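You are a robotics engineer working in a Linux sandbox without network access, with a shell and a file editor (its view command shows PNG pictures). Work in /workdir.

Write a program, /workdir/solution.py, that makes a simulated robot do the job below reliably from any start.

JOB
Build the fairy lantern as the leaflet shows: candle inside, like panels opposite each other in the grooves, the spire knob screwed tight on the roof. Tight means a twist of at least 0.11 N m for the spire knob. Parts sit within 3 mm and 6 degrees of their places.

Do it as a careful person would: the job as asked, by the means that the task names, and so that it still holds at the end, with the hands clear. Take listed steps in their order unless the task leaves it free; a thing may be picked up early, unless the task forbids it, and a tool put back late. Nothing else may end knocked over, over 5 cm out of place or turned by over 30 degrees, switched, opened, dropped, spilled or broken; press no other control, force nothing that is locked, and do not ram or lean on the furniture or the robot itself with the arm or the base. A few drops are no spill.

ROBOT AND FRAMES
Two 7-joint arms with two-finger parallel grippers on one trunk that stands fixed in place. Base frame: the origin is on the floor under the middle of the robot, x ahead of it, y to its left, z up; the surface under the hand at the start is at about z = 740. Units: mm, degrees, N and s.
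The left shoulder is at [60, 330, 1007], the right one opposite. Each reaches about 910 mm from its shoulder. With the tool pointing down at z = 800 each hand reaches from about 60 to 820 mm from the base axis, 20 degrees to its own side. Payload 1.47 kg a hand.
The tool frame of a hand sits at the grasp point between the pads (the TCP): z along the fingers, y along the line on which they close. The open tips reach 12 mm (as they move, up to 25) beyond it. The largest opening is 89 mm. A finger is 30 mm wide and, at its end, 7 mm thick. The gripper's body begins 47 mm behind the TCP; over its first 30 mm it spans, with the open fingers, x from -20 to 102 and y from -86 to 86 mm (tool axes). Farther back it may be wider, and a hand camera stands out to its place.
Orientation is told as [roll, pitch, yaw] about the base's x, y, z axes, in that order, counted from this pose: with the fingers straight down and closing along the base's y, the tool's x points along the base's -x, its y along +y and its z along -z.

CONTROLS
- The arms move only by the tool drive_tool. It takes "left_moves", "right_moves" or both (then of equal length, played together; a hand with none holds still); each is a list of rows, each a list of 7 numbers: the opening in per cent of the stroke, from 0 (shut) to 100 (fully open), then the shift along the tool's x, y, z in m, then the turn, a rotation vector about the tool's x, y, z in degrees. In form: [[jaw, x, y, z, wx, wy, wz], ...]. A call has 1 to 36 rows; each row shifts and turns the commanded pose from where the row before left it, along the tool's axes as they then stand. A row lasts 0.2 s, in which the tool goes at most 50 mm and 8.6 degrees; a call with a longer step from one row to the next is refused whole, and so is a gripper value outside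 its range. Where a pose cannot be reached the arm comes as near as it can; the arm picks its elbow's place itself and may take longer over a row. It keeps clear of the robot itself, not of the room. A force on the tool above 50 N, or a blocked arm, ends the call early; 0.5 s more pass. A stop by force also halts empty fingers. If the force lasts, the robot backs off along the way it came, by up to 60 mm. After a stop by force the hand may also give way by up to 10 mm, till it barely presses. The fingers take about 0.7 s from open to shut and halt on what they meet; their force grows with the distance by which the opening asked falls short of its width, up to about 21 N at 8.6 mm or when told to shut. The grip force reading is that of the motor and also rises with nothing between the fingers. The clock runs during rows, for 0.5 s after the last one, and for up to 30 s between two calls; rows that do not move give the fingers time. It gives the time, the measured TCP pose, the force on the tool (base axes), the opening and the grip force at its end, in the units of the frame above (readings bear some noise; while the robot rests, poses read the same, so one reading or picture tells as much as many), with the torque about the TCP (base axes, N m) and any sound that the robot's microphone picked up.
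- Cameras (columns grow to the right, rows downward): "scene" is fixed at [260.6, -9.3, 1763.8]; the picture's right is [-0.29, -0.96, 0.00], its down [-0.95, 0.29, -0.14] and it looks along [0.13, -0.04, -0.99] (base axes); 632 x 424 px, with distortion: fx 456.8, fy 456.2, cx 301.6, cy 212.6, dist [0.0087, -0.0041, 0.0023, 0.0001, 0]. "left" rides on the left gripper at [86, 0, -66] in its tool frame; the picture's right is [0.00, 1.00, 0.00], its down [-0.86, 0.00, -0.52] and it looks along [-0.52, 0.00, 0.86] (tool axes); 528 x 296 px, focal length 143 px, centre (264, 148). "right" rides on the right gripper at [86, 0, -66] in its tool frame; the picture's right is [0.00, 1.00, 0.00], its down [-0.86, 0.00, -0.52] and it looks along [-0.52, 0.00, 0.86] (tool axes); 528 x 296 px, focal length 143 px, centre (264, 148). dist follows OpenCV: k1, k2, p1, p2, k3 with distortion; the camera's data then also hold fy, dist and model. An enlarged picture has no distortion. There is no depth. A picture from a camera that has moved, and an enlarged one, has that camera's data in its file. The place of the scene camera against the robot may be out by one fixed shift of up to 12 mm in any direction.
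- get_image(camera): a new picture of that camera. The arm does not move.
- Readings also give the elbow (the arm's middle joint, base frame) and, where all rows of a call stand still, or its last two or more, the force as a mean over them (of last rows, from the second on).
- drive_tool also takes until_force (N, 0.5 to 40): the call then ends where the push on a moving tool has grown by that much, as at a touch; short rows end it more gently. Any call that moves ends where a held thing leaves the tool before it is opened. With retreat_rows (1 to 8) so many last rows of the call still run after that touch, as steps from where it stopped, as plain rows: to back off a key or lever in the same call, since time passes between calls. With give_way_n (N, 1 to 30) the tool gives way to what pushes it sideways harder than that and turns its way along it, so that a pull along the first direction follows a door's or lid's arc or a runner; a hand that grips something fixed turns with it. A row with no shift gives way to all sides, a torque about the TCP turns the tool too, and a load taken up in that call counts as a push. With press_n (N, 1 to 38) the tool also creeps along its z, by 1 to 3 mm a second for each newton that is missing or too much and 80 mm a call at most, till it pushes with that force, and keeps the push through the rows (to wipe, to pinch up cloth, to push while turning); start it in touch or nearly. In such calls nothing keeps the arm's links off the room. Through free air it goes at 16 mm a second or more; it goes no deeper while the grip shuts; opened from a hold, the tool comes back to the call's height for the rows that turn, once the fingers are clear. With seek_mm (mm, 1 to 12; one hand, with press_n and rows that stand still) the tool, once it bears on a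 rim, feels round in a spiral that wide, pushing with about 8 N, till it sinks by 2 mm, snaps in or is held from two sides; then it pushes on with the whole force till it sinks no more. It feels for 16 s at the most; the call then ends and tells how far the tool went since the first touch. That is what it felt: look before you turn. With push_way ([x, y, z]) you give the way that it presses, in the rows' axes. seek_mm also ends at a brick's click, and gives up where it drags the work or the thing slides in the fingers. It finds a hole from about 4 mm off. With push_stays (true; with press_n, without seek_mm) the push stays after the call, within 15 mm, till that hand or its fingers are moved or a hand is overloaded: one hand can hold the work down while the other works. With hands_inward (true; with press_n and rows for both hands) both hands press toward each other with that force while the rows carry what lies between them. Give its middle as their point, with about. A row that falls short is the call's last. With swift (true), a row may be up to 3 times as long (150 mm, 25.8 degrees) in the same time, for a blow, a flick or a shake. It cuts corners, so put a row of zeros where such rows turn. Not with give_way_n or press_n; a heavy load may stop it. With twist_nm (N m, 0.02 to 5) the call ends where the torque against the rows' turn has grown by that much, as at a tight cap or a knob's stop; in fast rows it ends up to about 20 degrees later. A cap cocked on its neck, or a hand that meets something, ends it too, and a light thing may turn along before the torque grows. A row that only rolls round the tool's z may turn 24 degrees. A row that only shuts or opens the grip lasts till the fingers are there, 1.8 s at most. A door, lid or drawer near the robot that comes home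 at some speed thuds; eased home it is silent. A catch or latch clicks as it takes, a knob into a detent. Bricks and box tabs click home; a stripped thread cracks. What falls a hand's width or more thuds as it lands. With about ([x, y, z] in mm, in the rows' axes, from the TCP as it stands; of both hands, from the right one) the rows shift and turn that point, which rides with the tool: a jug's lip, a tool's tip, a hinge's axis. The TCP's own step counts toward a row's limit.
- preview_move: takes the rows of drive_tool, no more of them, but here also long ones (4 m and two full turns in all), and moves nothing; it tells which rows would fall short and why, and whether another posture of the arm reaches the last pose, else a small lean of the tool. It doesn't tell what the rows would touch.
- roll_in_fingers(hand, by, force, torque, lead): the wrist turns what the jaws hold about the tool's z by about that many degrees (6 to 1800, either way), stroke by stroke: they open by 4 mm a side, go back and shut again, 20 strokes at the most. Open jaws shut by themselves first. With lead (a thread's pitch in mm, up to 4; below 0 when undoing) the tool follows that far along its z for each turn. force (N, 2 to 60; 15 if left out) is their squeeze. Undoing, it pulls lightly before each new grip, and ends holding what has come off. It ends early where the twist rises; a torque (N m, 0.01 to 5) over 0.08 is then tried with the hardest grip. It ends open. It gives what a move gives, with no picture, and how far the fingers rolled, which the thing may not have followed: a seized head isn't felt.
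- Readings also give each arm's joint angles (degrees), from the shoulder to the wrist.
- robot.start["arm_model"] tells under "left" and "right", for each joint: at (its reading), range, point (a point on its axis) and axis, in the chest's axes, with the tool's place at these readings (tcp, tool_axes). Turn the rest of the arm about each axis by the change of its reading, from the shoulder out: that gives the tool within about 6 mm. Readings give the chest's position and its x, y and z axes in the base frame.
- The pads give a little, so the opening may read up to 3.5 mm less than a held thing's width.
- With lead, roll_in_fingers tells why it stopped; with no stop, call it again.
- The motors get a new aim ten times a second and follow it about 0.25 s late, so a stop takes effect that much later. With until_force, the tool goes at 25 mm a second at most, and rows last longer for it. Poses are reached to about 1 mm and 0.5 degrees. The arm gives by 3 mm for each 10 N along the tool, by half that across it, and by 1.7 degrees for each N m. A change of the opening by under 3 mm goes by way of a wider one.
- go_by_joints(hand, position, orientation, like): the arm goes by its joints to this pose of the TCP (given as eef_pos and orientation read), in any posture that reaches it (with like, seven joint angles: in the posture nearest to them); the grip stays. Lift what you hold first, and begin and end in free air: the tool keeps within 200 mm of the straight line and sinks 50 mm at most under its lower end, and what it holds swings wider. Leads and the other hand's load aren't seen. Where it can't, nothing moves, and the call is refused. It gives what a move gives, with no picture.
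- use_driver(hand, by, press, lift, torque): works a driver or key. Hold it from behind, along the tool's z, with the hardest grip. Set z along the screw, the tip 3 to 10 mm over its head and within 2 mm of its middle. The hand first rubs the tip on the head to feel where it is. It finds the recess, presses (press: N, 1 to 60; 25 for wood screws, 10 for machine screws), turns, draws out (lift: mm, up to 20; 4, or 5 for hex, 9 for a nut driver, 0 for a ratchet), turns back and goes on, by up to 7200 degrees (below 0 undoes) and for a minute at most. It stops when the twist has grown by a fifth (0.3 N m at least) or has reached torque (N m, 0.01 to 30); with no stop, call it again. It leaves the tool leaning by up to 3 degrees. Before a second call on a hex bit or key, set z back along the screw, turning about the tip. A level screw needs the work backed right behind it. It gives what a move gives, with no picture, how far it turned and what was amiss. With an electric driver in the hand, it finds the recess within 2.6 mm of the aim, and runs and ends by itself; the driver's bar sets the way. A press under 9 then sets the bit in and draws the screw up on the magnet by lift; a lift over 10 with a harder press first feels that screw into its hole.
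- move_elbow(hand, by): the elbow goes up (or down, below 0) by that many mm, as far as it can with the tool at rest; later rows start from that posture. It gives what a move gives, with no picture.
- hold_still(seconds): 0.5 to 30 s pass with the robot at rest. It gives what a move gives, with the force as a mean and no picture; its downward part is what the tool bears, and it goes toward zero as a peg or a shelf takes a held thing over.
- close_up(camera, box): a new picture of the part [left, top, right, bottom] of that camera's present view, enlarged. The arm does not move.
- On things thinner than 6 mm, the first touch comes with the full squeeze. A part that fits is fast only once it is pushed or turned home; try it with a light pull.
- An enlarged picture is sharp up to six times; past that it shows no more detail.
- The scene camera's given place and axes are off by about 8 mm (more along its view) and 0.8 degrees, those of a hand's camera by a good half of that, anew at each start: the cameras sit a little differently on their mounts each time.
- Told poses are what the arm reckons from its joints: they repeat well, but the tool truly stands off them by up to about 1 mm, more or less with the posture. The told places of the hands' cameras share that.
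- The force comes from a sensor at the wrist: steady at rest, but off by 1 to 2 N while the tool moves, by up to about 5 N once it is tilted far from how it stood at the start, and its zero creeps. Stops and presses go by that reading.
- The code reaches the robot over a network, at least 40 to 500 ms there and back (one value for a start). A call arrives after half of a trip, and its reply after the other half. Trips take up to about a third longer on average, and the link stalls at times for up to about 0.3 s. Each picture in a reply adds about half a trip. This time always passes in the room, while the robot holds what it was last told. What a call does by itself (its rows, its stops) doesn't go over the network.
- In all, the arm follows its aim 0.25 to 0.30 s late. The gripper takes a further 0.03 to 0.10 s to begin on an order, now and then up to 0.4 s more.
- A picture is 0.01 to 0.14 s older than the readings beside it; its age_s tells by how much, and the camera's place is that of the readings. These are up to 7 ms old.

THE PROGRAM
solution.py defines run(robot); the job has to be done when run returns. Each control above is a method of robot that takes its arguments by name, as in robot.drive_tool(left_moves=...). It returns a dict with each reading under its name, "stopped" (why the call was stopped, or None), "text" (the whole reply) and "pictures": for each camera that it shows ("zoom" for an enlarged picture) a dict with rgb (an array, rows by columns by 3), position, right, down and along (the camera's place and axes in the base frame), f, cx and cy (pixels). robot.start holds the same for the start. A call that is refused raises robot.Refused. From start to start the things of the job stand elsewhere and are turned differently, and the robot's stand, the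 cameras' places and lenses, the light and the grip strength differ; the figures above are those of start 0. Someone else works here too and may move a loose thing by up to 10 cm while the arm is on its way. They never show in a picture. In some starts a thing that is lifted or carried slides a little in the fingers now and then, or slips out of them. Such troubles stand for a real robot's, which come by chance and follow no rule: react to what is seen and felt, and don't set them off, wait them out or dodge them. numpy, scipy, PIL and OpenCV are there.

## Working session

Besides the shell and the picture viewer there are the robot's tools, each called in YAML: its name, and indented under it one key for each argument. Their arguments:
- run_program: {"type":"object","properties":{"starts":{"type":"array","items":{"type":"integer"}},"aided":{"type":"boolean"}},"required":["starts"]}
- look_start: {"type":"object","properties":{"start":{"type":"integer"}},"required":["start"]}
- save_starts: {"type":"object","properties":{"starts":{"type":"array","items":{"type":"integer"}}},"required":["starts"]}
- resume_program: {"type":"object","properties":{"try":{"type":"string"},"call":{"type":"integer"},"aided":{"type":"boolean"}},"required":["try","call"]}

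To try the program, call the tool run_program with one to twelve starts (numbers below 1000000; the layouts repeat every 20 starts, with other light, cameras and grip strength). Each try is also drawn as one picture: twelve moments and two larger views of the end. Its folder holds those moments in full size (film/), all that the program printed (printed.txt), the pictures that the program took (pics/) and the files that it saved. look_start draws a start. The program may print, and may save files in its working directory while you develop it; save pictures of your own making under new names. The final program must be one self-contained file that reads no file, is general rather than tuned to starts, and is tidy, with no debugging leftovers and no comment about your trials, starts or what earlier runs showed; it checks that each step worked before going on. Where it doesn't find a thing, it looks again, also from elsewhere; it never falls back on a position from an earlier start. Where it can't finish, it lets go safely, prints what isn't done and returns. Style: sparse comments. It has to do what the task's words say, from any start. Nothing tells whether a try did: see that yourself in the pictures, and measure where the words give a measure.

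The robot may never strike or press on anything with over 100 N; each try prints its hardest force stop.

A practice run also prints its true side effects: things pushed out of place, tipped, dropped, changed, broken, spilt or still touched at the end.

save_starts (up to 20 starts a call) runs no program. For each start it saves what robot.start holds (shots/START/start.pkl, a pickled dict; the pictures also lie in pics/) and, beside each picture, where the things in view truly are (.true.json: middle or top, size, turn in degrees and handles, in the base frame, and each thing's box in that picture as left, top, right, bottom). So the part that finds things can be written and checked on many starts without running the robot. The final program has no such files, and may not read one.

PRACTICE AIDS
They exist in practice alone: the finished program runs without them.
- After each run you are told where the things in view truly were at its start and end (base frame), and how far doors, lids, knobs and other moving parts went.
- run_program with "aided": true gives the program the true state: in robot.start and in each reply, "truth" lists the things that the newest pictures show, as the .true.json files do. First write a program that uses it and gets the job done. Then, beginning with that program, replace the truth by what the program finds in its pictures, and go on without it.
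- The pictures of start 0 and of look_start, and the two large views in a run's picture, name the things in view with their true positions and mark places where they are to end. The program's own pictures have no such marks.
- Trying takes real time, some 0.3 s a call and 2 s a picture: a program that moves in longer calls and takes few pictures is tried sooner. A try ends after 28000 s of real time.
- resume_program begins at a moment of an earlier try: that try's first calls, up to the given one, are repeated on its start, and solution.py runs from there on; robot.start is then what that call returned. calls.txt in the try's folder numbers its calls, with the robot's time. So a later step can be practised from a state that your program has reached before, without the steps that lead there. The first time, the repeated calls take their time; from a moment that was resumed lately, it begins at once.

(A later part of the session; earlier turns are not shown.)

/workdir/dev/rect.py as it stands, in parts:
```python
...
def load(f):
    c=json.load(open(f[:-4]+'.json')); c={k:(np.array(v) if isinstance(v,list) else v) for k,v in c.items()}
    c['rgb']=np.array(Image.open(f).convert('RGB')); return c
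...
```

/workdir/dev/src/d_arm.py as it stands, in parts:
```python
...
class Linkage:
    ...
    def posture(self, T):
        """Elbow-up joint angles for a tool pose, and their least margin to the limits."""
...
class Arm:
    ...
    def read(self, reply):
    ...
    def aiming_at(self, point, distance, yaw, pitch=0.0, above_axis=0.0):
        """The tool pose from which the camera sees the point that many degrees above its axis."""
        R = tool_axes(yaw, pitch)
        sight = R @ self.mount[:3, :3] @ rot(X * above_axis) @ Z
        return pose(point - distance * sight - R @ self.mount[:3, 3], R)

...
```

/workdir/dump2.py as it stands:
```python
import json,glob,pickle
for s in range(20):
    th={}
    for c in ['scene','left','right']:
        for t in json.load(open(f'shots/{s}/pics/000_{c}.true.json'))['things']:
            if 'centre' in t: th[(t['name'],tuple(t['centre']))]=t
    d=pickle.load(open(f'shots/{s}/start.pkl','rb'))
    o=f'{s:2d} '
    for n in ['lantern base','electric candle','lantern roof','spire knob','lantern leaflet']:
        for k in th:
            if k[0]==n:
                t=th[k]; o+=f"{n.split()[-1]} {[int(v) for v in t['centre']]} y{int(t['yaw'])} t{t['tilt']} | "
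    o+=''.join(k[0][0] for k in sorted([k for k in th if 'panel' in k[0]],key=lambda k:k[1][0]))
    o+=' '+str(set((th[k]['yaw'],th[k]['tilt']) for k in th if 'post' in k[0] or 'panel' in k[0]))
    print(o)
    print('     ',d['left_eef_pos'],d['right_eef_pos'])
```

```bash
cd /workdir; cat dev/src/d_arm.py; sed -n '/^class View/,$p' solution.py
```

```text
# ---------------------------------------------------------------- arms

STROKE = 88.8
MOUNT = pose((86, 0, -66), rot(-Y * 31.13) @ rot(Z * 90))


def tip_reach(opening):
    """How far the finger tips stand beyond the TCP; they swing on 55 mm links."""
    return np.sqrt(55.0 ** 2 - (opening / 2 - 8.9) ** 2) - 30.0


class Linkage:
    """One arm's kinematics, for choosing postures."""

    def __init__(self, model, chest):
        self.at = np.array(model["at"], float)
        self.points = np.array(model["point"], float) + chest
        self.axes = unit(model["axis"])
        self.limits = np.array(model["range"], float)
        self.tool = pose(np.array(model["tcp"]) + chest, np.array(model["tool_axes"]).T)
        self.sense = np.sign(self.axes[0, 2])

    def bearing(self, T):
        return heading(T[:3, 3] - self.points[0])

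    def forward(self, joints):
        T, points, axes = np.eye(4), [], []
        for point, axis, angle in zip(self.points, self.axes, joints - self.at):
            points.append(carry(T, point))
            axes.append(T[:3, :3] @ axis)
            R = rot(axis * angle)
            T = T @ pose(point - R @ point, R)
        return T @ self.tool, np.array(points), np.array(axes)

    def posture(self, T):
        """Elbow-up joint angles for a tool pose, and their least margin to the limits."""
        bearing, yaw = self.bearing(T), yaw_and_tip(T)[0]
        joints = np.array([self.sense * bearing, 5, 0, 120, 0, 55, wrap(self.sense * (bearing - yaw) + 180)])
        ease = np.array([1, 1, 0.3, 1, 0.7, 1, 1])
        for _ in range(60):
            now, points, axes = self.forward(joints)
            error = np.r_[T[:3, 3] - now[:3, 3], 300 * np.radians(rotvec(T[:3, :3] @ now[:3, :3].T))]
            if norm(error) < 0.5:
                joints[6] = wrap(joints[6])
                return joints, min((joints - self.limits[:, 0]).min(), (self.limits[:, 1] - joints).min())
            J = np.r_[np.cross(axes, now[:3, 3] - points).T, 300 * axes.T] * ease
            step = np.degrees(ease * (J.T @ np.linalg.solve(J @ J.T + 400 * np.eye(6), error)))
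            joints = joints + step * min(1, 20 / np.abs(step).max())
        return joints, -180.0


class Arm:
    def __init__(self, robot, side):
        self.robot, self.side = robot, side
        self.linkage = Linkage(robot.start["arm_model"][side], np.array(robot.start["chest position"]))
        self.mount = MOUNT.copy()
        self.balance = np.ones(3)
        self.read(robot.start)
        self.aim, self.jaw = self.tool, STROKE

    def read(self, reply):
        if self.side + "_eef_pos" in reply:
            def get(name):
                return np.array(reply[f"{self.side}_{name}"], float)
            turn = Rotation.from_euler("xyz", get("orientation"), degrees=True).as_matrix()
            self.tool = pose(get("eef_pos"), turn @ DOWN)
            self.force, self.moment = get("wrist_force"), get("moment")
            self.opening, self.joints = float(get("opening")), get("joint angles")
        return reply

    def row(self, step=np.eye(4)):
        return [float(v) for v in (min(100, 100 * self.jaw / STROKE), *step[:3, 3] / 1000, *rotvec(step))]

    def drive(self, rows, **options):
        """Plays the rows; returns why they were stopped, or None."""
        for first in range(0, len(rows), 36):
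            moves = {self.side + "_moves": rows[first:first + 36]}
            stopped = self.read(self.robot.drive_tool(**moves, **options))["stopped"]
            if stopped:
                self.aim = self.tool
                return stopped
        return None

    def line(self, start, goal, joints, step):
        """Poses along a straight line, turning the way round that the last joint allows."""
        (yaw0, tip0), (yaw1, tip1) = yaw_and_tip(start), yaw_and_tip(goal)
        shift, turn = goal[:3, 3] - start[:3, 3], wrap(yaw1 - yaw0)
        if abs(turn) > 15 or norm(shift[:2]) > 40:
            end = self.linkage.posture(goal)[0]
            swing = wrap(self.linkage.bearing(goal) - self.linkage.bearing(start))
            allowed = swing - self.linkage.sense * (end[6] - joints[6])
            turn, joints = allowed + wrap(turn - allowed), end
        count = int(np.ceil(max(norm(shift) / step, (abs(turn) + norm(tip1 - tip0)) / 8, 1e-3)))
        return [pose(start[:3, 3] + s * shift, rot(tip0 + s * (tip1 - tip0)) @ tool_axes(yaw0 + s * turn))
                for s in np.arange(1, count + 1) / count], joints

    def move(self, *goals, step=40.0, rest=0, **options):
        path, joints = [self.aim], self.joints
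        for goal in goals:
            more, joints = self.line(path[-1], goal, joints, step)
            path += more
        self.aim = path[-1]
        rows = [self.row(inv(a) @ b) for a, b in zip(path, path[1:])]
        return self.drive(rows + [self.row()] * rest, **options)

    def swing(self, goal):
        """Goes by joints into the elbow-up posture."""
        angles = Rotation.from_matrix(goal[:3, :3] @ DOWN).as_euler("xyz", degrees=True)
        self.read(self.robot.go_by_joints(hand=self.side, position=goal[:3, 3].tolist(), orientation=angles.tolist(),
                                          like=self.linkage.posture(goal)[0].tolist()))
        self.aim = self.tool

    def grip(self, opening):
        self.jaw = opening
        self.drive([self.row()] * 2)

    def aiming_at(self, point, distance, yaw, pitch=0.0, above_axis=0.0):
        """The tool pose from which the camera sees the point that many degrees above its axis."""
        R = tool_axes(yaw, pitch)
        sight = R @ self.mount[:3, :3] @ rot(X * above_axis) @ Z
        return pose(point - distance * sight - R @ self.mount[:3, 3], R)

    def look(self, points=None, margin=12.0):
        """A picture, enlarged to hold the points with that margin (mm) round them."""
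        if points is None:
            picture = self.read(self.robot.get_image(camera=self.side))["pictures"][self.side]
            return View(self, picture)
        whole = self.robot.start["pictures"][self.side]
        size = np.array(whole["rgb"].shape[1::-1], float)
        seen = carry(inv(self.tool @ self.mount), points)
        depth = np.maximum(seen[:, 2:], 20)
        pixels = seen[:, :2] / depth * whole["f"] + (whole["cx"], whole["cy"])
        low = np.clip(pixels - margin * whole["f"] / depth, 0, size).min(0)
        high = np.clip(pixels + margin * whole["f"] / depth, 0, size).max(0)
        half = size / 2 * np.clip(((high - low) / size).max(), 1 / 6, 0.98)
        middle = np.clip((low + high) / 2, half, size - half)
        box = np.r_[middle - half, middle + half].round().astype(int).tolist()
        return View(self, self.read(self.robot.close_up(camera=self.side, box=box))["pictures"]["zoom"])


class View:
    def __init__(s,arm,pic):
        DATA.append(dict(side=arm.side,tool=arm.tool,pic=pic,opening=arm.opening,tag=TAG[0],joints=arm.joints))
TAG=['']
def run(robot):
    L,R=Arm(robot,'left'),Arm(robot,'right')
    T={}
    def upd(d):
        for t in d.get('truth',[]):
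            if 'centre' in t: T[(t['name'],tuple(t['centre']))]=t
    upd(robot.start)
    park={L:pose((330,520,1100),tool_axes(180)),R:pose((330,-520,1100),tool_axes(180))}
    for a in (L,R):
        a.move(at_height(a.tool,1100)); a.swing(park[a])
    for a in (R,L):
        sg=1 if a is L else -1
        TAG[0]='over'
        for y in (sg*260,sg*-20):
            a.move(pose((480,y,1100),tool_axes(180)),rest=2)
            a.look(); upd(robot.get_image(camera=a.side))
        get=lambda n:[t for k,t in T.items() if n in k[0]]
        B=np.array(get('lantern base')[0]['centre'])+[0,0,10]
        TAG[0]='cal'
        bear=a.linkage.bearing(pose(B))
        for k,(turn,pitch,dist) in enumerate(((45,0,230),(45,28,250),(135,0,230),(225,28,250),(315,0,230),(315,28,250))):
            a.move(a.aiming_at(B,dist,bear+sg*turn,pitch),rest=3)
            a.look(BASE.corners+B-[0,0,20],15)
        TAG[0]='survey'
        for y in ((-170,) if a is R else (200,)):
            for yaw,dx in ((180,0),):
                P=B+[-20,y,-20]
                a.move(at_height(a.tool,1050),a.aiming_at(P,380,yaw,15),rest=2)
                a.look(); a.look(P+prism([(190,200,0)]),0)
        for name in (('candle','roof','knob') if a is R else ('post','moon','star')):
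            TAG[0]=name
            t=sorted(get(name),key=lambda t:t['centre'][0])[0]; P=np.array(t['centre']); bear=a.linkage.bearing(pose(P))
            for turn in (110,200):
                g=a.aiming_at(P,230,bear+sg*turn,10)
                a.move(g,rest=3)
                r=max(t['size'])*.6
                a.look(P+prism([(r,r,0)]),20); 
            upd(robot.get_image(camera=a.side))
        a.move(at_height(a.tool,1100),park[a])
        print(a.side,a.joints)
    pickle.dump(dict(views=DATA,truth=list(T.values()),start={k:v for k,v in robot.start.items() if k!='pictures'}),open('data.pkl','wb'))
```

```bash
cd /workdir; cat dev/mont.py; ls runs/008_start6 runs/008_start6/pics | head -80; python3 dump2.py | head -60
```

```text
import sys
from PIL import Image, ImageDraw
def mont(files,out,cols=2,scale=1.0):
    ims=[Image.open(f).convert('RGB') for f in files]
    ims=[i.resize((int(i.width*scale),int(i.height*scale)),Image.LANCZOS) for i in ims]
    w=max(i.width for i in ims);h=max(i.height for i in ims)
    M=Image.new('RGB',(w*cols,h*((len(ims)+cols-1)//cols)))
    for k,i in enumerate(ims):
        ImageDraw.Draw(i).text((3,3),files[k].split('/')[-1],fill=(255,0,0))
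        M.paste(i,((k%cols)*w,(k//cols)*h))
    M.save(out)
if __name__=='__main__':
    mont(sys.argv[4:],sys.argv[1],int(sys.argv[2]),float(sys.argv[3]))
runs/008_start6:
calls.txt
data.pkl
film
film.png
pics
printed.txt
solution.py

runs/008_start6/pics:
000_left.json
000_left.png
000_right.json
000_right.png
000_scene.json
000_scene.png
008_right.json
008_right.png
009_right.json
009_right.png
011_right.json
011_right.png
012_right.json
012_right.png
015_zoom.json
015_zoom.png
017_zoom.json
017_zoom.png
020_zoom.json
020_zoom.png
022_zoom.json
022_zoom.png
025_zoom.json
025_zoom.png
027_zoom.json
027_zoom.png
030_right.json
030_right.png
031_zoom.json
031_zoom.png
033_zoom.json
033_zoom.png
036_zoom.json
036_zoom.png
037_right.json
037_right.png
039_zoom.json
039_zoom.png
042_zoom.json
042_zoom.png
043_right.json
043_right.png
046_zoom.json
046_zoom.png
048_zoom.json
048_zoom.png
049_right.json
049_right.png
053_left.json
053_left.png
054_left.json
054_left.png
057_left.json
057_left.png
058_left.json
058_left.png
061_zoom.json
061_zoom.png
063_zoom.json
063_zoom.png
066_zoom.json
066_zoom.png
068_zoom.json
068_zoom.png
071_zoom.json
071_zoom.png
073_zoom.json
073_zoom.png
076_left.json
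076_left.png
 0 base [445, -15, 761] y-90 t0 | candle [289, -199, 777] y-52 t0 | roof [531, -205, 785] y75 t0 | knob [475, -333, 770] y-38 t0 | leaflet [774, 68, 873] y-82 t0 | mssm {(-90.0, 3), (-90.0, 0)}
      [414.9, 205.2, 1039.5] [428.6, -175.6, 1055.0]
 1 base [545, 85, 761] y-90 t0 | candle [387, -58, 777] y41 t0 | roof [634, -69, 785] y89 t0 | knob [358, 110, 759] y-145 t0 | leaflet [831, 1, 873] y-90 t0 | mssm {(-90.0, 3), (-90.0, 0)}
      [359.7, 290.6, 1101.3] [462.5, -21.8, 1019.3]
 2 base [445, -65, 761] y-90 t0 | candle [299, 29, 777] y-106 t0 | roof [472, -247, 785] y8 t0 | knob [362, -234, 770] y146 t0 | leaflet [766, -50, 873] y-75 t0 | mssm {(-90.0, 3), (-90.0, 0)}
      [468.5, 318.9, 992.4] [438.3, -148.6, 996.5]
 3 base [445, -65, 761] y-90 t0 | candle [308, -177, 777] y-80 t0 | roof [460, -337, 785] y103 t0 | knob [258, -158, 759] y14 t0 | mssm {(-90.0, 3), (-90.0, 0)}
      [406.7, 220.1, 1033.0] [367.9, -135.4, 1084.1]
 4 base [445, 35, 761] y-90 t0 | candle [246, 47, 766] y179 t0 | roof [537, -210, 785] y46 t0 | knob [418, -98, 770] y-9 t0 | leaflet [776, -42, 873] y-85 t0 | mssm {(-90.0, 3), (-90.0, 0)}
      [391.4, 399.0, 1046.8] [507.5, -78.5, 1071.4]
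 5 base [545, -65, 761] y-90 t0 | candle [676, -198, 777] y93 t0 | roof [407, -359, 785] y86 t0 | knob [414, -117, 770] y80 t0 | mssm {(-90.0, 3), (-90.0, 0)}
      [430.2, 171.1, 1039.0] [430.1, -171.7, 1044.8]
 6 candle [172, 216, 758] y83 t90 | roof [471, -150, 785] y126 t0 | knob [206, 141, 762] y-121 t35 | mssm {(-90.0, 3), (-90.0, 0)}
      [420.2, 484.1, 1054.4] [549.7, -330.2, 1054.1]
 7 base [445, -65, 761] y-90 t0 | candle [394, -226, 777] y-172 t0 | roof [393, -366, 785] y-54 t0 | knob [244, -227, 759] y-175 t0 | leaflet [769, -85, 873] y-91 t0 | mssm {(-90.0, 3), (-90.0, 0)}
      [408.1, 218.5, 1036.2] [431.6, -166.7, 1068.5]
 8 base [445, 35, 761] y-90 t0 | candle [558, 73, 777] y99 t0 | roof [348, -236, 785] y152 t0 | knob [576, -51, 770] y95 t0 | leaflet [714, -61, 873] y-88 t0 | mssm {(-90.0, 3), (-90.0, 0)}
      [388.9, 303.4, 1060.3] [462.2, -23.8, 1091.7]
 9 base [445, -15, 761] y-90 t0 | candle [579, -19, 777] y-86 t0 | roof [535, -227, 785] y-172 t0 | knob [409, -294, 770] y-180 t0 | leaflet [764, 94, 873] y-98 t0 | mssm {(-90.0, 3), (-90.0, 0)}
      [455.8, 245.8, 1055.2] [369.3, -130.7, 1084.2]
10 base [395, 35, 761] y-90 t0 | candle [291, 67, 777] y-149 t0 | roof [460, -215, 785] y-164 t0 | knob [293, -275, 770] y-54 t0 | leaflet [724, 17, 873] y-81 t0 | mssm {(-90.0, 3), (-90.0, 0)}
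      [504.0, 382.0, 1021.6] [462.2, -23.3, 1038.1]
11 base [445, -115, 761] y-90 t0 | candle [553, -150, 777] y96 t0 | roof [345, -422, 785] y-97 t0 | knob [320, -152, 770] y178 t0 | leaflet [755, -179, 873] y-89 t0 | mssm {(-90.0, 3), (-90.0, 0)}
      [436.8, 153.8, 1028.5] [438.8, -148.1, 1002.1]
12 base [545, -65, 761] y-90 t0 | candle [327, 103, 758] y-88 t90 | roof [580, -340, 785] y175 t0 | knob [652, -152, 770] y-128 t0 | mssm {(-90.0, 3), (-90.0, 0)}
      [419.8, 195.8, 1052.5] [438.2, -150.2, 994.7]
13 base [495, 35, 761] y-90 t0 | candle [303, 31, 766] y122 t0 | roof [504, -165, 785] y140 t0 | knob [290, -165, 759] y-99 t0 | leaflet [801, -74, 873] y-92 t0 | mssm {(-90.0, 3), (-90.0, 0)}
      [267.2, 672.7, 1041.8] [462.6, -11.9, 1007.3]
14 base [445, -115, 761] y-90 t0 | candle [296, -220, 777] y-30 t0 | roof [457, -302, 785] y47 t0 | knob [292, -307, 770] y121 t0 | leaflet [770, -72, 873] y-84 t0 | mssm {(-90.0, 3), (-90.0, 0)}
      [430.9, 169.3, 1037.7] [421.0, -192.1, 1084.0]
15 base [445, -15, 761] y-90 t0 | candle [250, 37, 771] y-63 t19 | roof [552, -167, 785] y89 t0 | knob [463, -269, 770] y156 t0 | leaflet [752, 30, 873] y-83 t0 | mssm {(-90.0, 3), (-90.0, 0)}
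      [386.9, 254.1, 1086.1] [454.1, -86.4, 1007.4]
16 base [545, -115, 761] y-90 t0 | candle [327, -96, 758] y-87 t91 | roof [621, -359, 785] y-116 t0 | knob [356, -260, 762] y-95 t35 | mssm {(-90.0, 3), (-90.0, 0)}
      [440.3, 143.4, 1020.6] [350.7, -173.9, 1099.1]
17 base [445, 35, 761] y-90 t0 | candle [501, -67, 777] y91 t0 | roof [454, -170, 785] y-80 t0 | knob [352, -92, 770] y-147 t0 | leaflet [729, 86, 873] y-90 t0 | mssm {(-90.0, 3), (-90.0, 0)}
      [440.9, 413.2, 1051.7] [507.2, -86.8, 1026.0]
18 base [545, -15, 761] y-90 t0 | candle [388, 34, 777] y-39 t0 | roof [474, -182, 785] y30 t0 | knob [436, -298, 770] y-106 t0 | mssm {(-90.0, 3), (-90.0, 0)}
      [408.2, 217.8, 1061.3] [376.8, -106.2, 1099.8]
19 base [495, -15, 761] y-90 t0 | candle [381, 83, 777] y179 t0 | roof [484, -274, 785] y-6 t0 | knob [446, -145, 770] y-179 t0 | leaflet [790, 110, 873] y-90 t0 | mssm {(-90.0, 3), (-90.0, 0)}
      [455.3, 389.4, 1008.6] [459.2, -56.8, 1002.7]
```

View /workdir/start0/pics/000_scene.png

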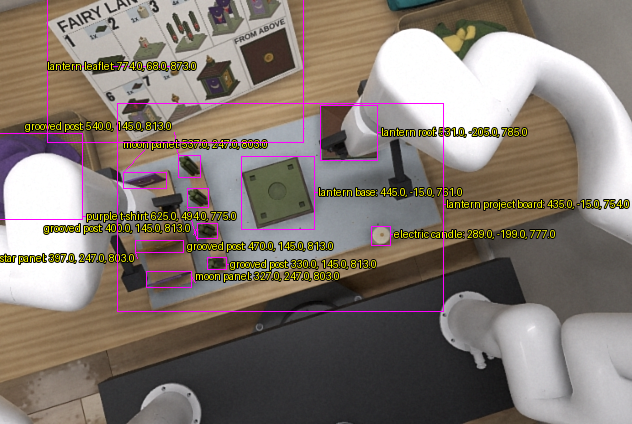

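```bash
cd /workdir; P=runs/008_start6/pics; python3 dev/mont.py /tmp/m1.png 3 1 $P/008_right.png $P/011_right.png $P/015_zoom.png $P/017_zoom.png $P/030_right.png $P/031_zoom.png $P/033_zoom.png $P/036_zoom.png $P/039_zoom.png $P/042_zoom.png $P/046_zoom.png $P/048_zoom.png; ls $P | tail -24
```

```text
073_zoom.json
073_zoom.png
076_left.json
076_left.png
077_zoom.json
077_zoom.png
079_zoom.json
079_zoom.png
082_zoom.json
082_zoom.png
083_left.json
083_left.png
085_zoom.json
085_zoom.png
088_zoom.json
088_zoom.png
089_left.json
089_left.png
091_zoom.json
091_zoom.png
094_zoom.json
094_zoom.png
095_left.json
095_left.png
```

View /tmp/m1.png

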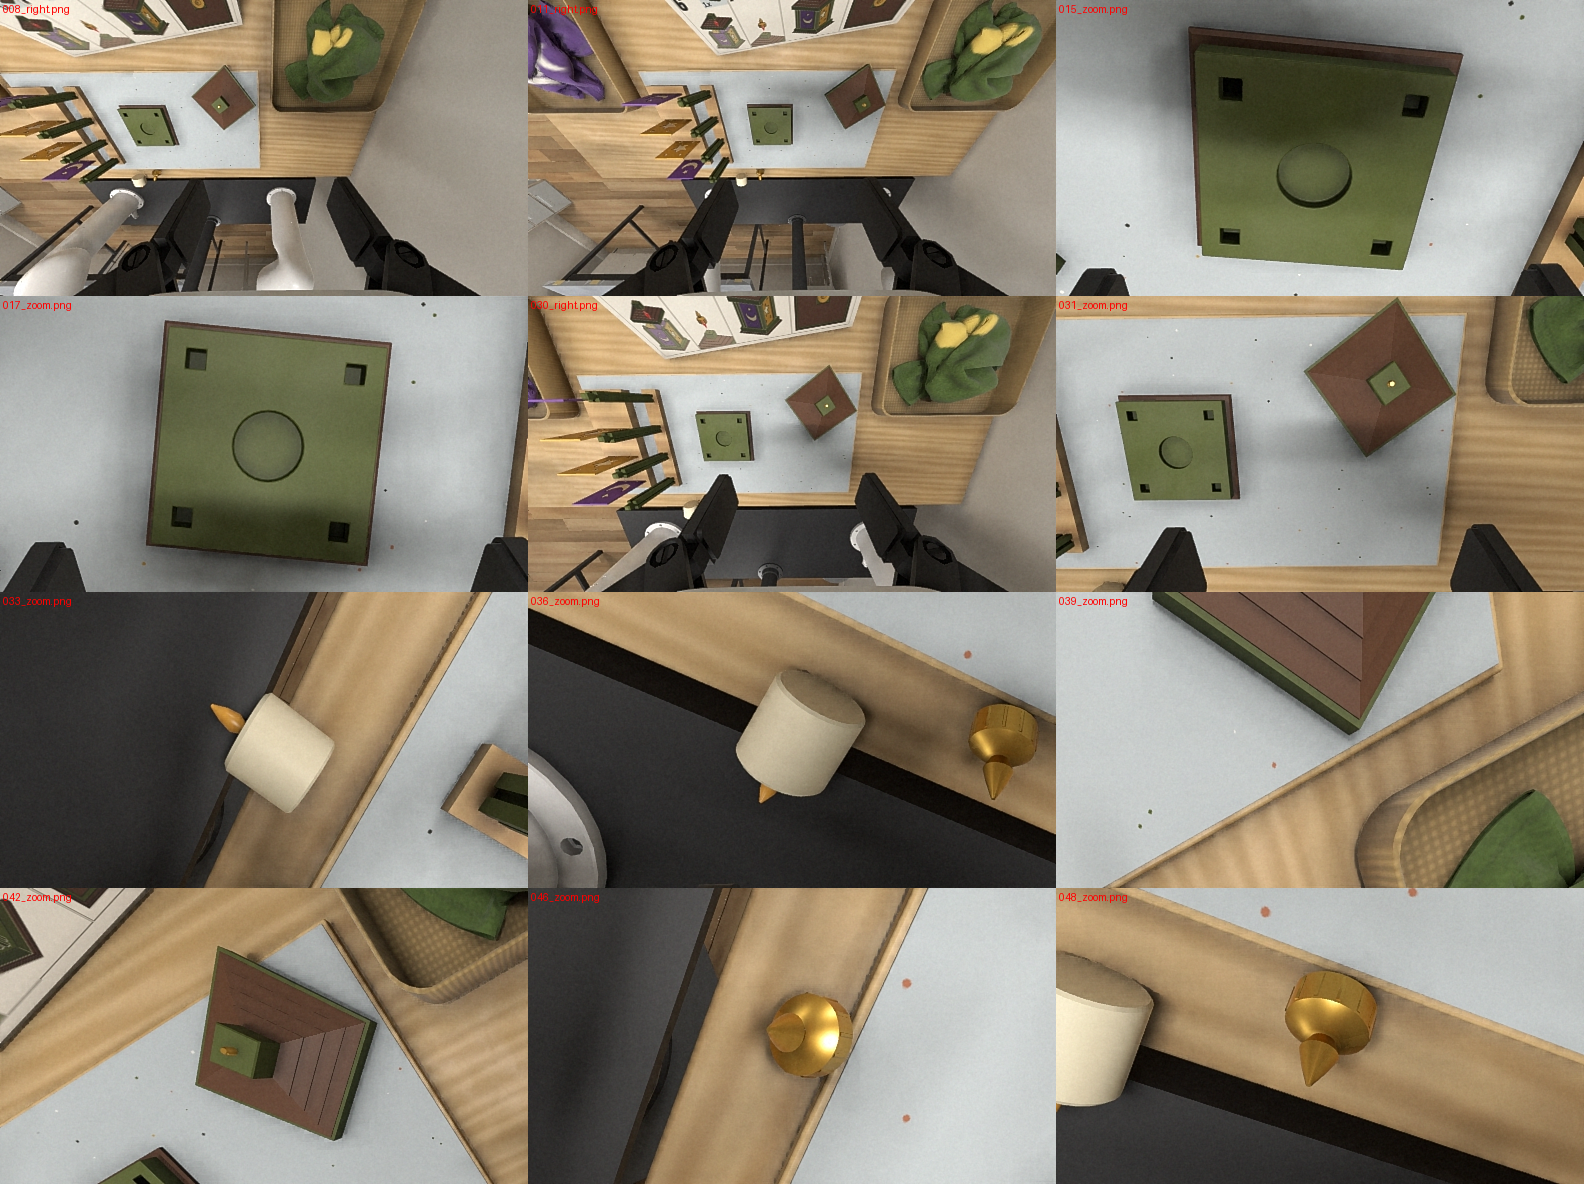

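```bash
cd /workdir; P=runs/008_start6/pics; python3 dev/mont.py /tmp/m1.png 3 1 $P/053_left.png $P/057_left.png $P/061_zoom.png $P/076_left.png $P/077_zoom.png $P/079_zoom.png $P/082_zoom.png $P/085_zoom.png $P/088_zoom.png $P/091_zoom.png $P/094_zoom.png $P/095_left.png; cat runs/008_start6/calls.txt | sed -n 28,50p
```

```text
28 53.2 s drive_tool
29 53.3 s close_up
30 53.4 s get_image
31 57.1 s drive_tool
32 57.2 s close_up
33 61.3 s drive_tool
34 61.4 s close_up
35 61.5 s get_image
36 66.8 s drive_tool
37 66.8 s close_up
38 70.9 s drive_tool
39 71.0 s close_up
40 71.2 s get_image
41 75.3 s drive_tool
42 78.0 s drive_tool
43 78.1 s get_image
44 78.2 s get_image
45 80.7 s drive_tool
46 80.8 s get_image
47 80.9 s get_image
48 86.6 s drive_tool
49 86.7 s close_up
50 88.8 s drive_tool
```

View /tmp/m1.png

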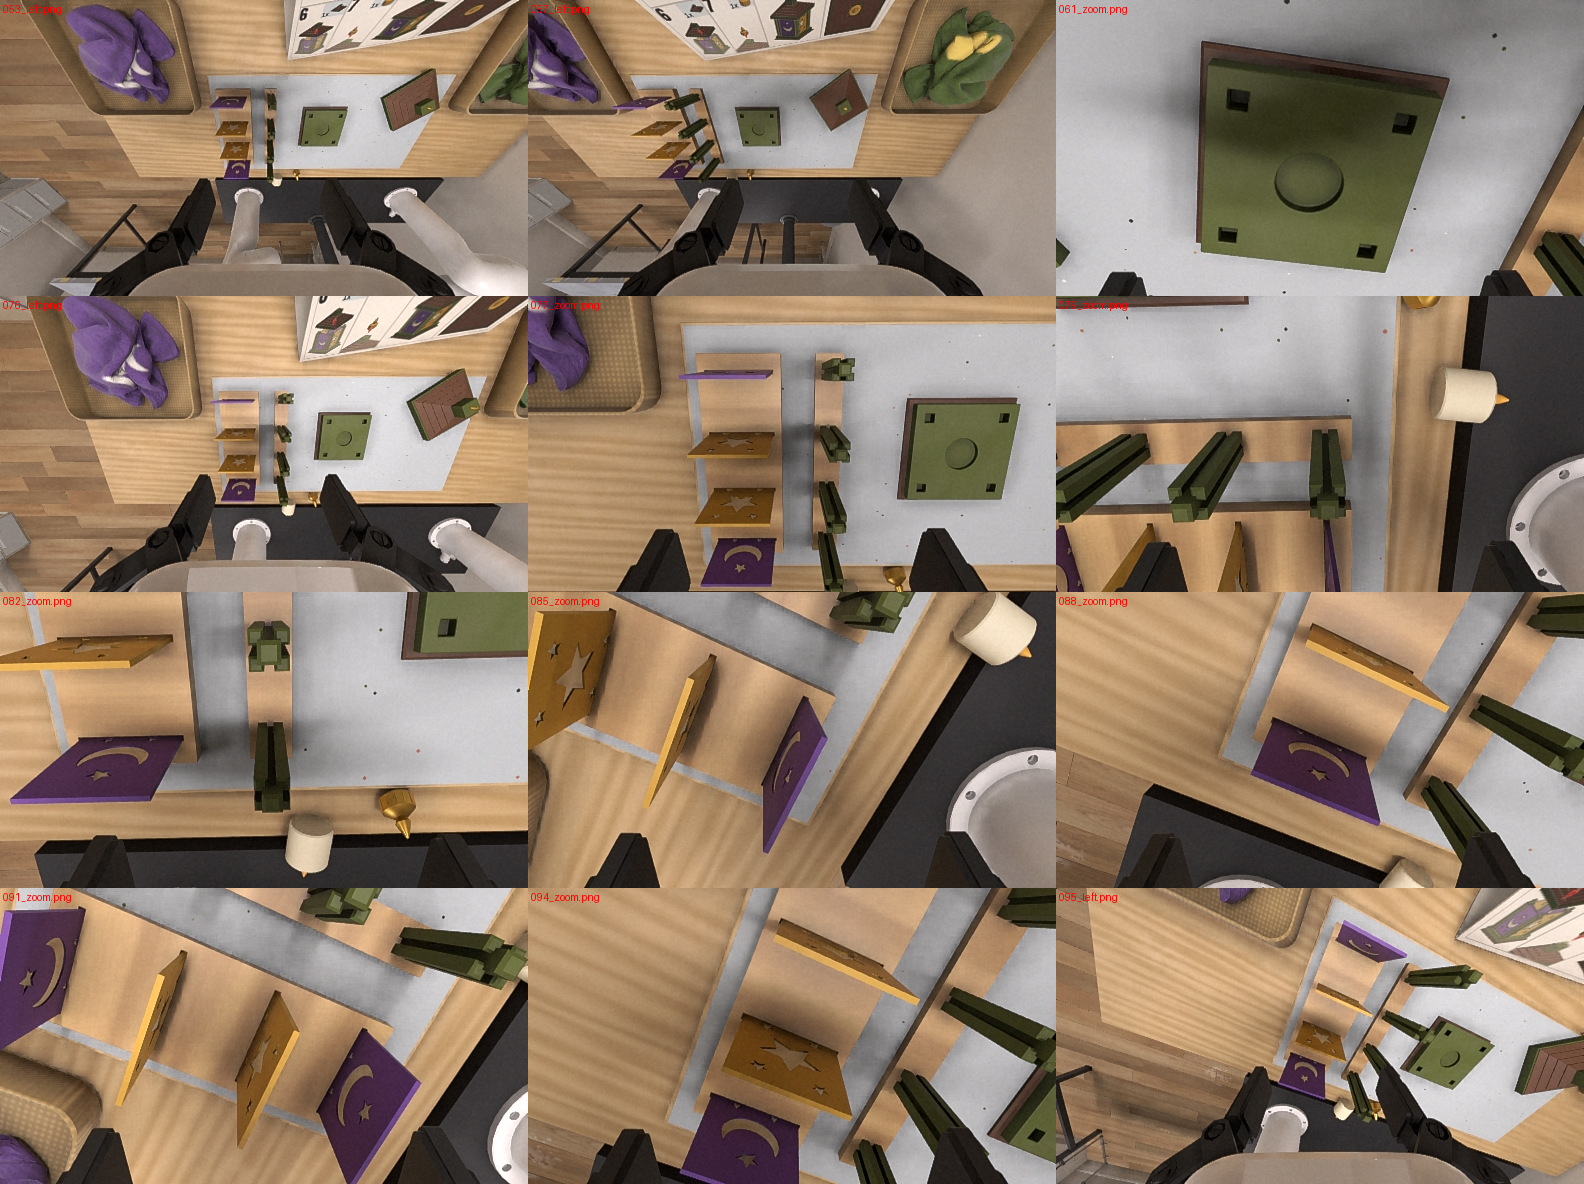

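```bash
cd /workdir; cat > /tmp/t1.py <<'E'
import pickle,json,glob,numpy as np,cv2
exec(open('dev/src/a_head.py').read());exec(open('dev/src/b_shapes.py').read());exec(open('dev/src/d_arm.py').read())
for s in range(20):
    st=pickle.load(open(f'shots/{s}/start.pkl','rb'))
    out=[]
    for c in ('left','right'):
        im=st['pictures'][c]['rgb'].astype(float)[:170].reshape(-1,3)+1
        lg=np.log(im); u=lg[:,0]-lg[:,1]; v=lg[:,2]-lg[:,1]; L=im.mean(1)
        m=(L>np.percentile(L,60))&(v-u>-0.15)&(L<250)
        out.append(f"{c[0]} {np.median(im[m],0).round()} {m.mean():.2f} f{st['pictures'][c]['f']:.0f}")
    print(s,*out)
d=pickle.load(open('runs/008_start8/data.pkl','rb'))
for v in d['views']:
    im=v['pic']['rgb'].astype(float).reshape(-1,3)+1
    lg=np.log(im); u=lg[:,0]-lg[:,1]; w=lg[:,2]-lg[:,1]; L=im.mean(1)
    m=(L>np.percentile(L,60))&(w-u>-0.15)&(L<250)
    print(v['side'][0],v['tag'],np.median(im[m],0).round(),round(m.mean(),2),round(L.mean()),end=' | ')
print()
st=d['start']
print(st['arm_model']['right']['range'])
class R: start=st
for side,ys in (('right',(-400,-240,-80)),('left',(80,240,400))):
    a=Arm(R,side)
    for x in (340,520):
      for y in ys:
        T=a.aiming_at(np.array([x,y,750.]),420,-90 if side=='right' else 90,30)
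        j,m=a.linkage.posture(T); print(side,x,y,T[:3,3].round(),j.round(),round(m))
E
python3 /tmp/t1.py
```

```text
0 l [178. 185. 192.] 0.21 f143 r [194. 200. 207.] 0.25 f143
1 l [168. 178. 182.] 0.12 f143 r [209. 218. 224.] 0.19 f143
2 l [185. 193. 200.] 0.17 f143 r [158. 165. 170.] 0.28 f143
3 l [170. 179. 180.] 0.22 f143 r [172. 175. 174.] 0.18 f143
4 l [183. 188. 189.] 0.16 f143 r [184. 193. 196.] 0.25 f143
5 l [172. 182. 186.] 0.15 f143 r [179. 179. 179.] 0.14 f143
6 l [199. 197. 198.] 0.20 f143 r [194. 197. 192.] 0.25 f143
7 l [191. 194. 195.] 0.21 f143 r [154. 159. 164.] 0.27 f143
8 l [179. 181. 180.] 0.18 f143 r [157. 166. 166.] 0.27 f143
9 l [166. 182. 186.] 0.25 f143 r [148. 154. 157.] 0.24 f143
10 l [167. 167. 165.] 0.13 f143 r [192. 183. 173.] 0.21 f143
11 l [147. 156. 161.] 0.25 f143 r [156. 158. 159.] 0.28 f143
12 l [160. 165. 169.] 0.14 f143 r [193. 191. 189.] 0.17 f143
13 l [134. 140. 140.] 0.06 f143 r [138. 145. 144.] 0.22 f143
14 l [151. 157. 160.] 0.22 f143 r [168. 174. 178.] 0.22 f143
15 l [162. 173. 177.] 0.19 f143 r [171. 180. 185.] 0.33 f143
16 l [217. 209. 207.] 0.17 f143 r [189. 192. 192.] 0.14 f143
17 l [168. 172. 179.] 0.20 f143 r [191. 205. 212.] 0.25 f143
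18 l [180. 180. 185.] 0.12 f143 r [144. 140. 137.] 0.21 f143
19 l [166. 169. 169.] 0.16 f143 r [171. 177. 175.] 0.23 f143
r over [149. 150. 142.] 0.33 109 | r over [154. 154. 147.] 0.28 113 | r cal [176. 188. 191.] 0.4 124 | r cal [184. 196. 200.] 0.4 139 | r cal [166. 177. 180.] 0.4 116 | r cal [190. 203. 206.] 0.4 143 | r cal [161. 172. 174.] 0.4 115 | r cal [157. 168. 170.] 0.39 119 | r survey [153. 154. 151.] 0.29 111 | r survey [162. 173. 175.] 0.38 124 | r candle [133. 139. 136.] 0.31 98 | r candle [150. 159. 161.] 0.39 121 | r roof [168. 180. 182.] 0.31 106 | r roof [194. 208. 211.] 0.33 138 | r knob [155. 164. 163.] 0.4 123 | r knob [160. 170. 171.] 0.39 130 | l over [175. 175. 172.] 0.24 118 | l over [162. 159. 156.] 0.24 114 | l cal [183. 187. 187.] 0.4 124 | l cal [207. 211. 212.] 0.4 153 | l cal [171. 175. 175.] 0.38 123 | l cal [190. 194. 195.] 0.4 140 | l cal [202. 206. 206.] 0.39 144 | l cal [184. 187. 187.] 0.38 140 | l survey [208. 211. 209.] 0.2 132 | l survey [178. 181. 181.] 0.26 128 | l post [176. 179. 179.] 0.28 112 | l post [190. 194. 194.] 0.21 130 | l moon [166. 168. 168.] 0.13 124 | l moon [195. 198. 198.] 0.13 134 | l star [166. 168. 168.] 0.12 124 | l star [192. 195. 195.] 0.15 137 | 
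[[-175.0, 175.0], [-116.0, 118.0], [-175.0, 175.0], [-3.0, 181.0], [-175.0, 175.0], [-95.0, 178.0], [-175.0, 175.0]]
right 340 -400 [ 340. -433. 1070.] [ -38.  -22.   -2.  123.   22.   98. -130.] 45
right 340 -240 [ 340. -273. 1070.] [  -9.  -38.   -3.  137.   27.   87. -104.] 44
right 340 -80 [ 340. -113. 1070.] [ 25. -36.  -3. 139.  28.  68. -76.] 42
right 520 -400 [ 520. -433. 1070.] [ -26.    7.   -1.   94.   27.   93. -118.] 57
right 520 -240 [ 520. -273. 1070.] [  -7.   -3.   -1.  107.   30.   81. -104.] 71
right 520 -80 [ 520. -113. 1070.] [ 14.  -2.  -1. 108.  31.  70. -87.] 73
left 340 80 [ 340.  113. 1070.] [ 25. -36.  -3. 139.  28.  68. -76.] 42
left 340 240 [ 340.  273. 1070.] [  -9.  -38.   -3.  137.   27.   87. -104.] 44
left 340 400 [ 340.  433. 1070.] [ -38.  -22.   -2.  123.   22.   98. -130.] 45
left 520 80 [ 520.  113. 1070.] [ 14.  -2.  -1. 108.  31.  70. -87.] 73
left 520 240 [ 520.  273. 1070.] [  -7.   -3.   -1.  107.   30.   81. -104.] 71
left 520 400 [ 520.  433. 1070.] [ -26.    7.   -1.   94.   27.   93. -118.] 57
```

```bash
cd /workdir; python3 - <<'E'
import pickle
d=pickle.load(open('runs/008_start6/data.pkl','rb'))
seen=set()
for t in d['truth']:
    if t['name'] in seen: continue
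    seen.add(t['name'])
    if any(k in t['name'] for k in ('base','candle','knob','post','moon','roof','leaflet','board')): print({k:v for k,v in t.items() if k not in('box','boxes')})
print(seen)
E
cat runs/008_start6/printed.txt | head -20; python3 dev/mont.py /tmp/m1.png 2 1.4 $(ls runs/005_start0/pics/*zoom.png | head -8)
```

```text
{'name': 'electric candle', 'centre': [172.0, 216.0, 758.0], 'size': [37.0, 37.0, 53.0], 'yaw': 83.0, 'tilt': 90, 'foot_top_z': [732.0, 784.0]}
{'name': 'grooved post', 'centre': [280.0, 245.0, 813.0], 'size': [18.0, 18.0, 120.0], 'yaw': -90.0, 'tilt': 0, 'foot_top_z': [753.0, 873.0]}
{'name': 'moon panel', 'centre': [277.0, 347.0, 803.0], 'size': [75.0, 3.0, 99.0], 'yaw': -90.0, 'tilt': 3, 'foot_top_z': [754.0, 853.0]}
{'name': 'lantern roof', 'centre': [471.0, -150.0, 785.0], 'size': [122.0, 122.0, 68.0], 'yaw': 126.0, 'tilt': 0, 'foot_top_z': [751.0, 819.0]}
{'name': 'spire knob', 'centre': [206.0, 141.0, 762.0], 'size': [27.0, 27.0, 38.0], 'yaw': -121.0, 'tilt': 35, 'foot_top_z': [735.0, 788.0]}
{'name': 'lantern leaflet', 'centre': [700.0, 10.0, 873.0], 'size': [420.0, 193.0, 265.0], 'yaw': -82.0, 'tilt': 0, 'foot_top_z': [740.0, 1005.0]}
{'name': 'lantern base', 'centre': [395.0, 85.0, 761.0], 'size': [130.0, 130.0, 20.0], 'yaw': -90.0, 'tilt': 0, 'foot_top_z': [751.0, 771.0]}
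{'name': 'lantern project board', 'centre': [385.0, 85.0, 754.0], 'size': [660.0, 320.0, 29.0], 'yaw': -90.0, 'tilt': 0, 'foot_top_z': [740.0, 769.0]}
{'star panel', 'purple t-shirt', 'green t-shirt', 'grooved post', 'electric candle', 'folded teal t-shirt', 'lantern base', 'lantern leaflet', 'moon panel', 'lantern roof', 'shirt basket', 'lantern project board', 'spire knob'}
right [ 175.4   81.2 -175.4  125.5   -2.7  130.9   15.9]
left [-17.1 -29.1 -13.1 121.5  -6.4  87.2 -28.1]
```

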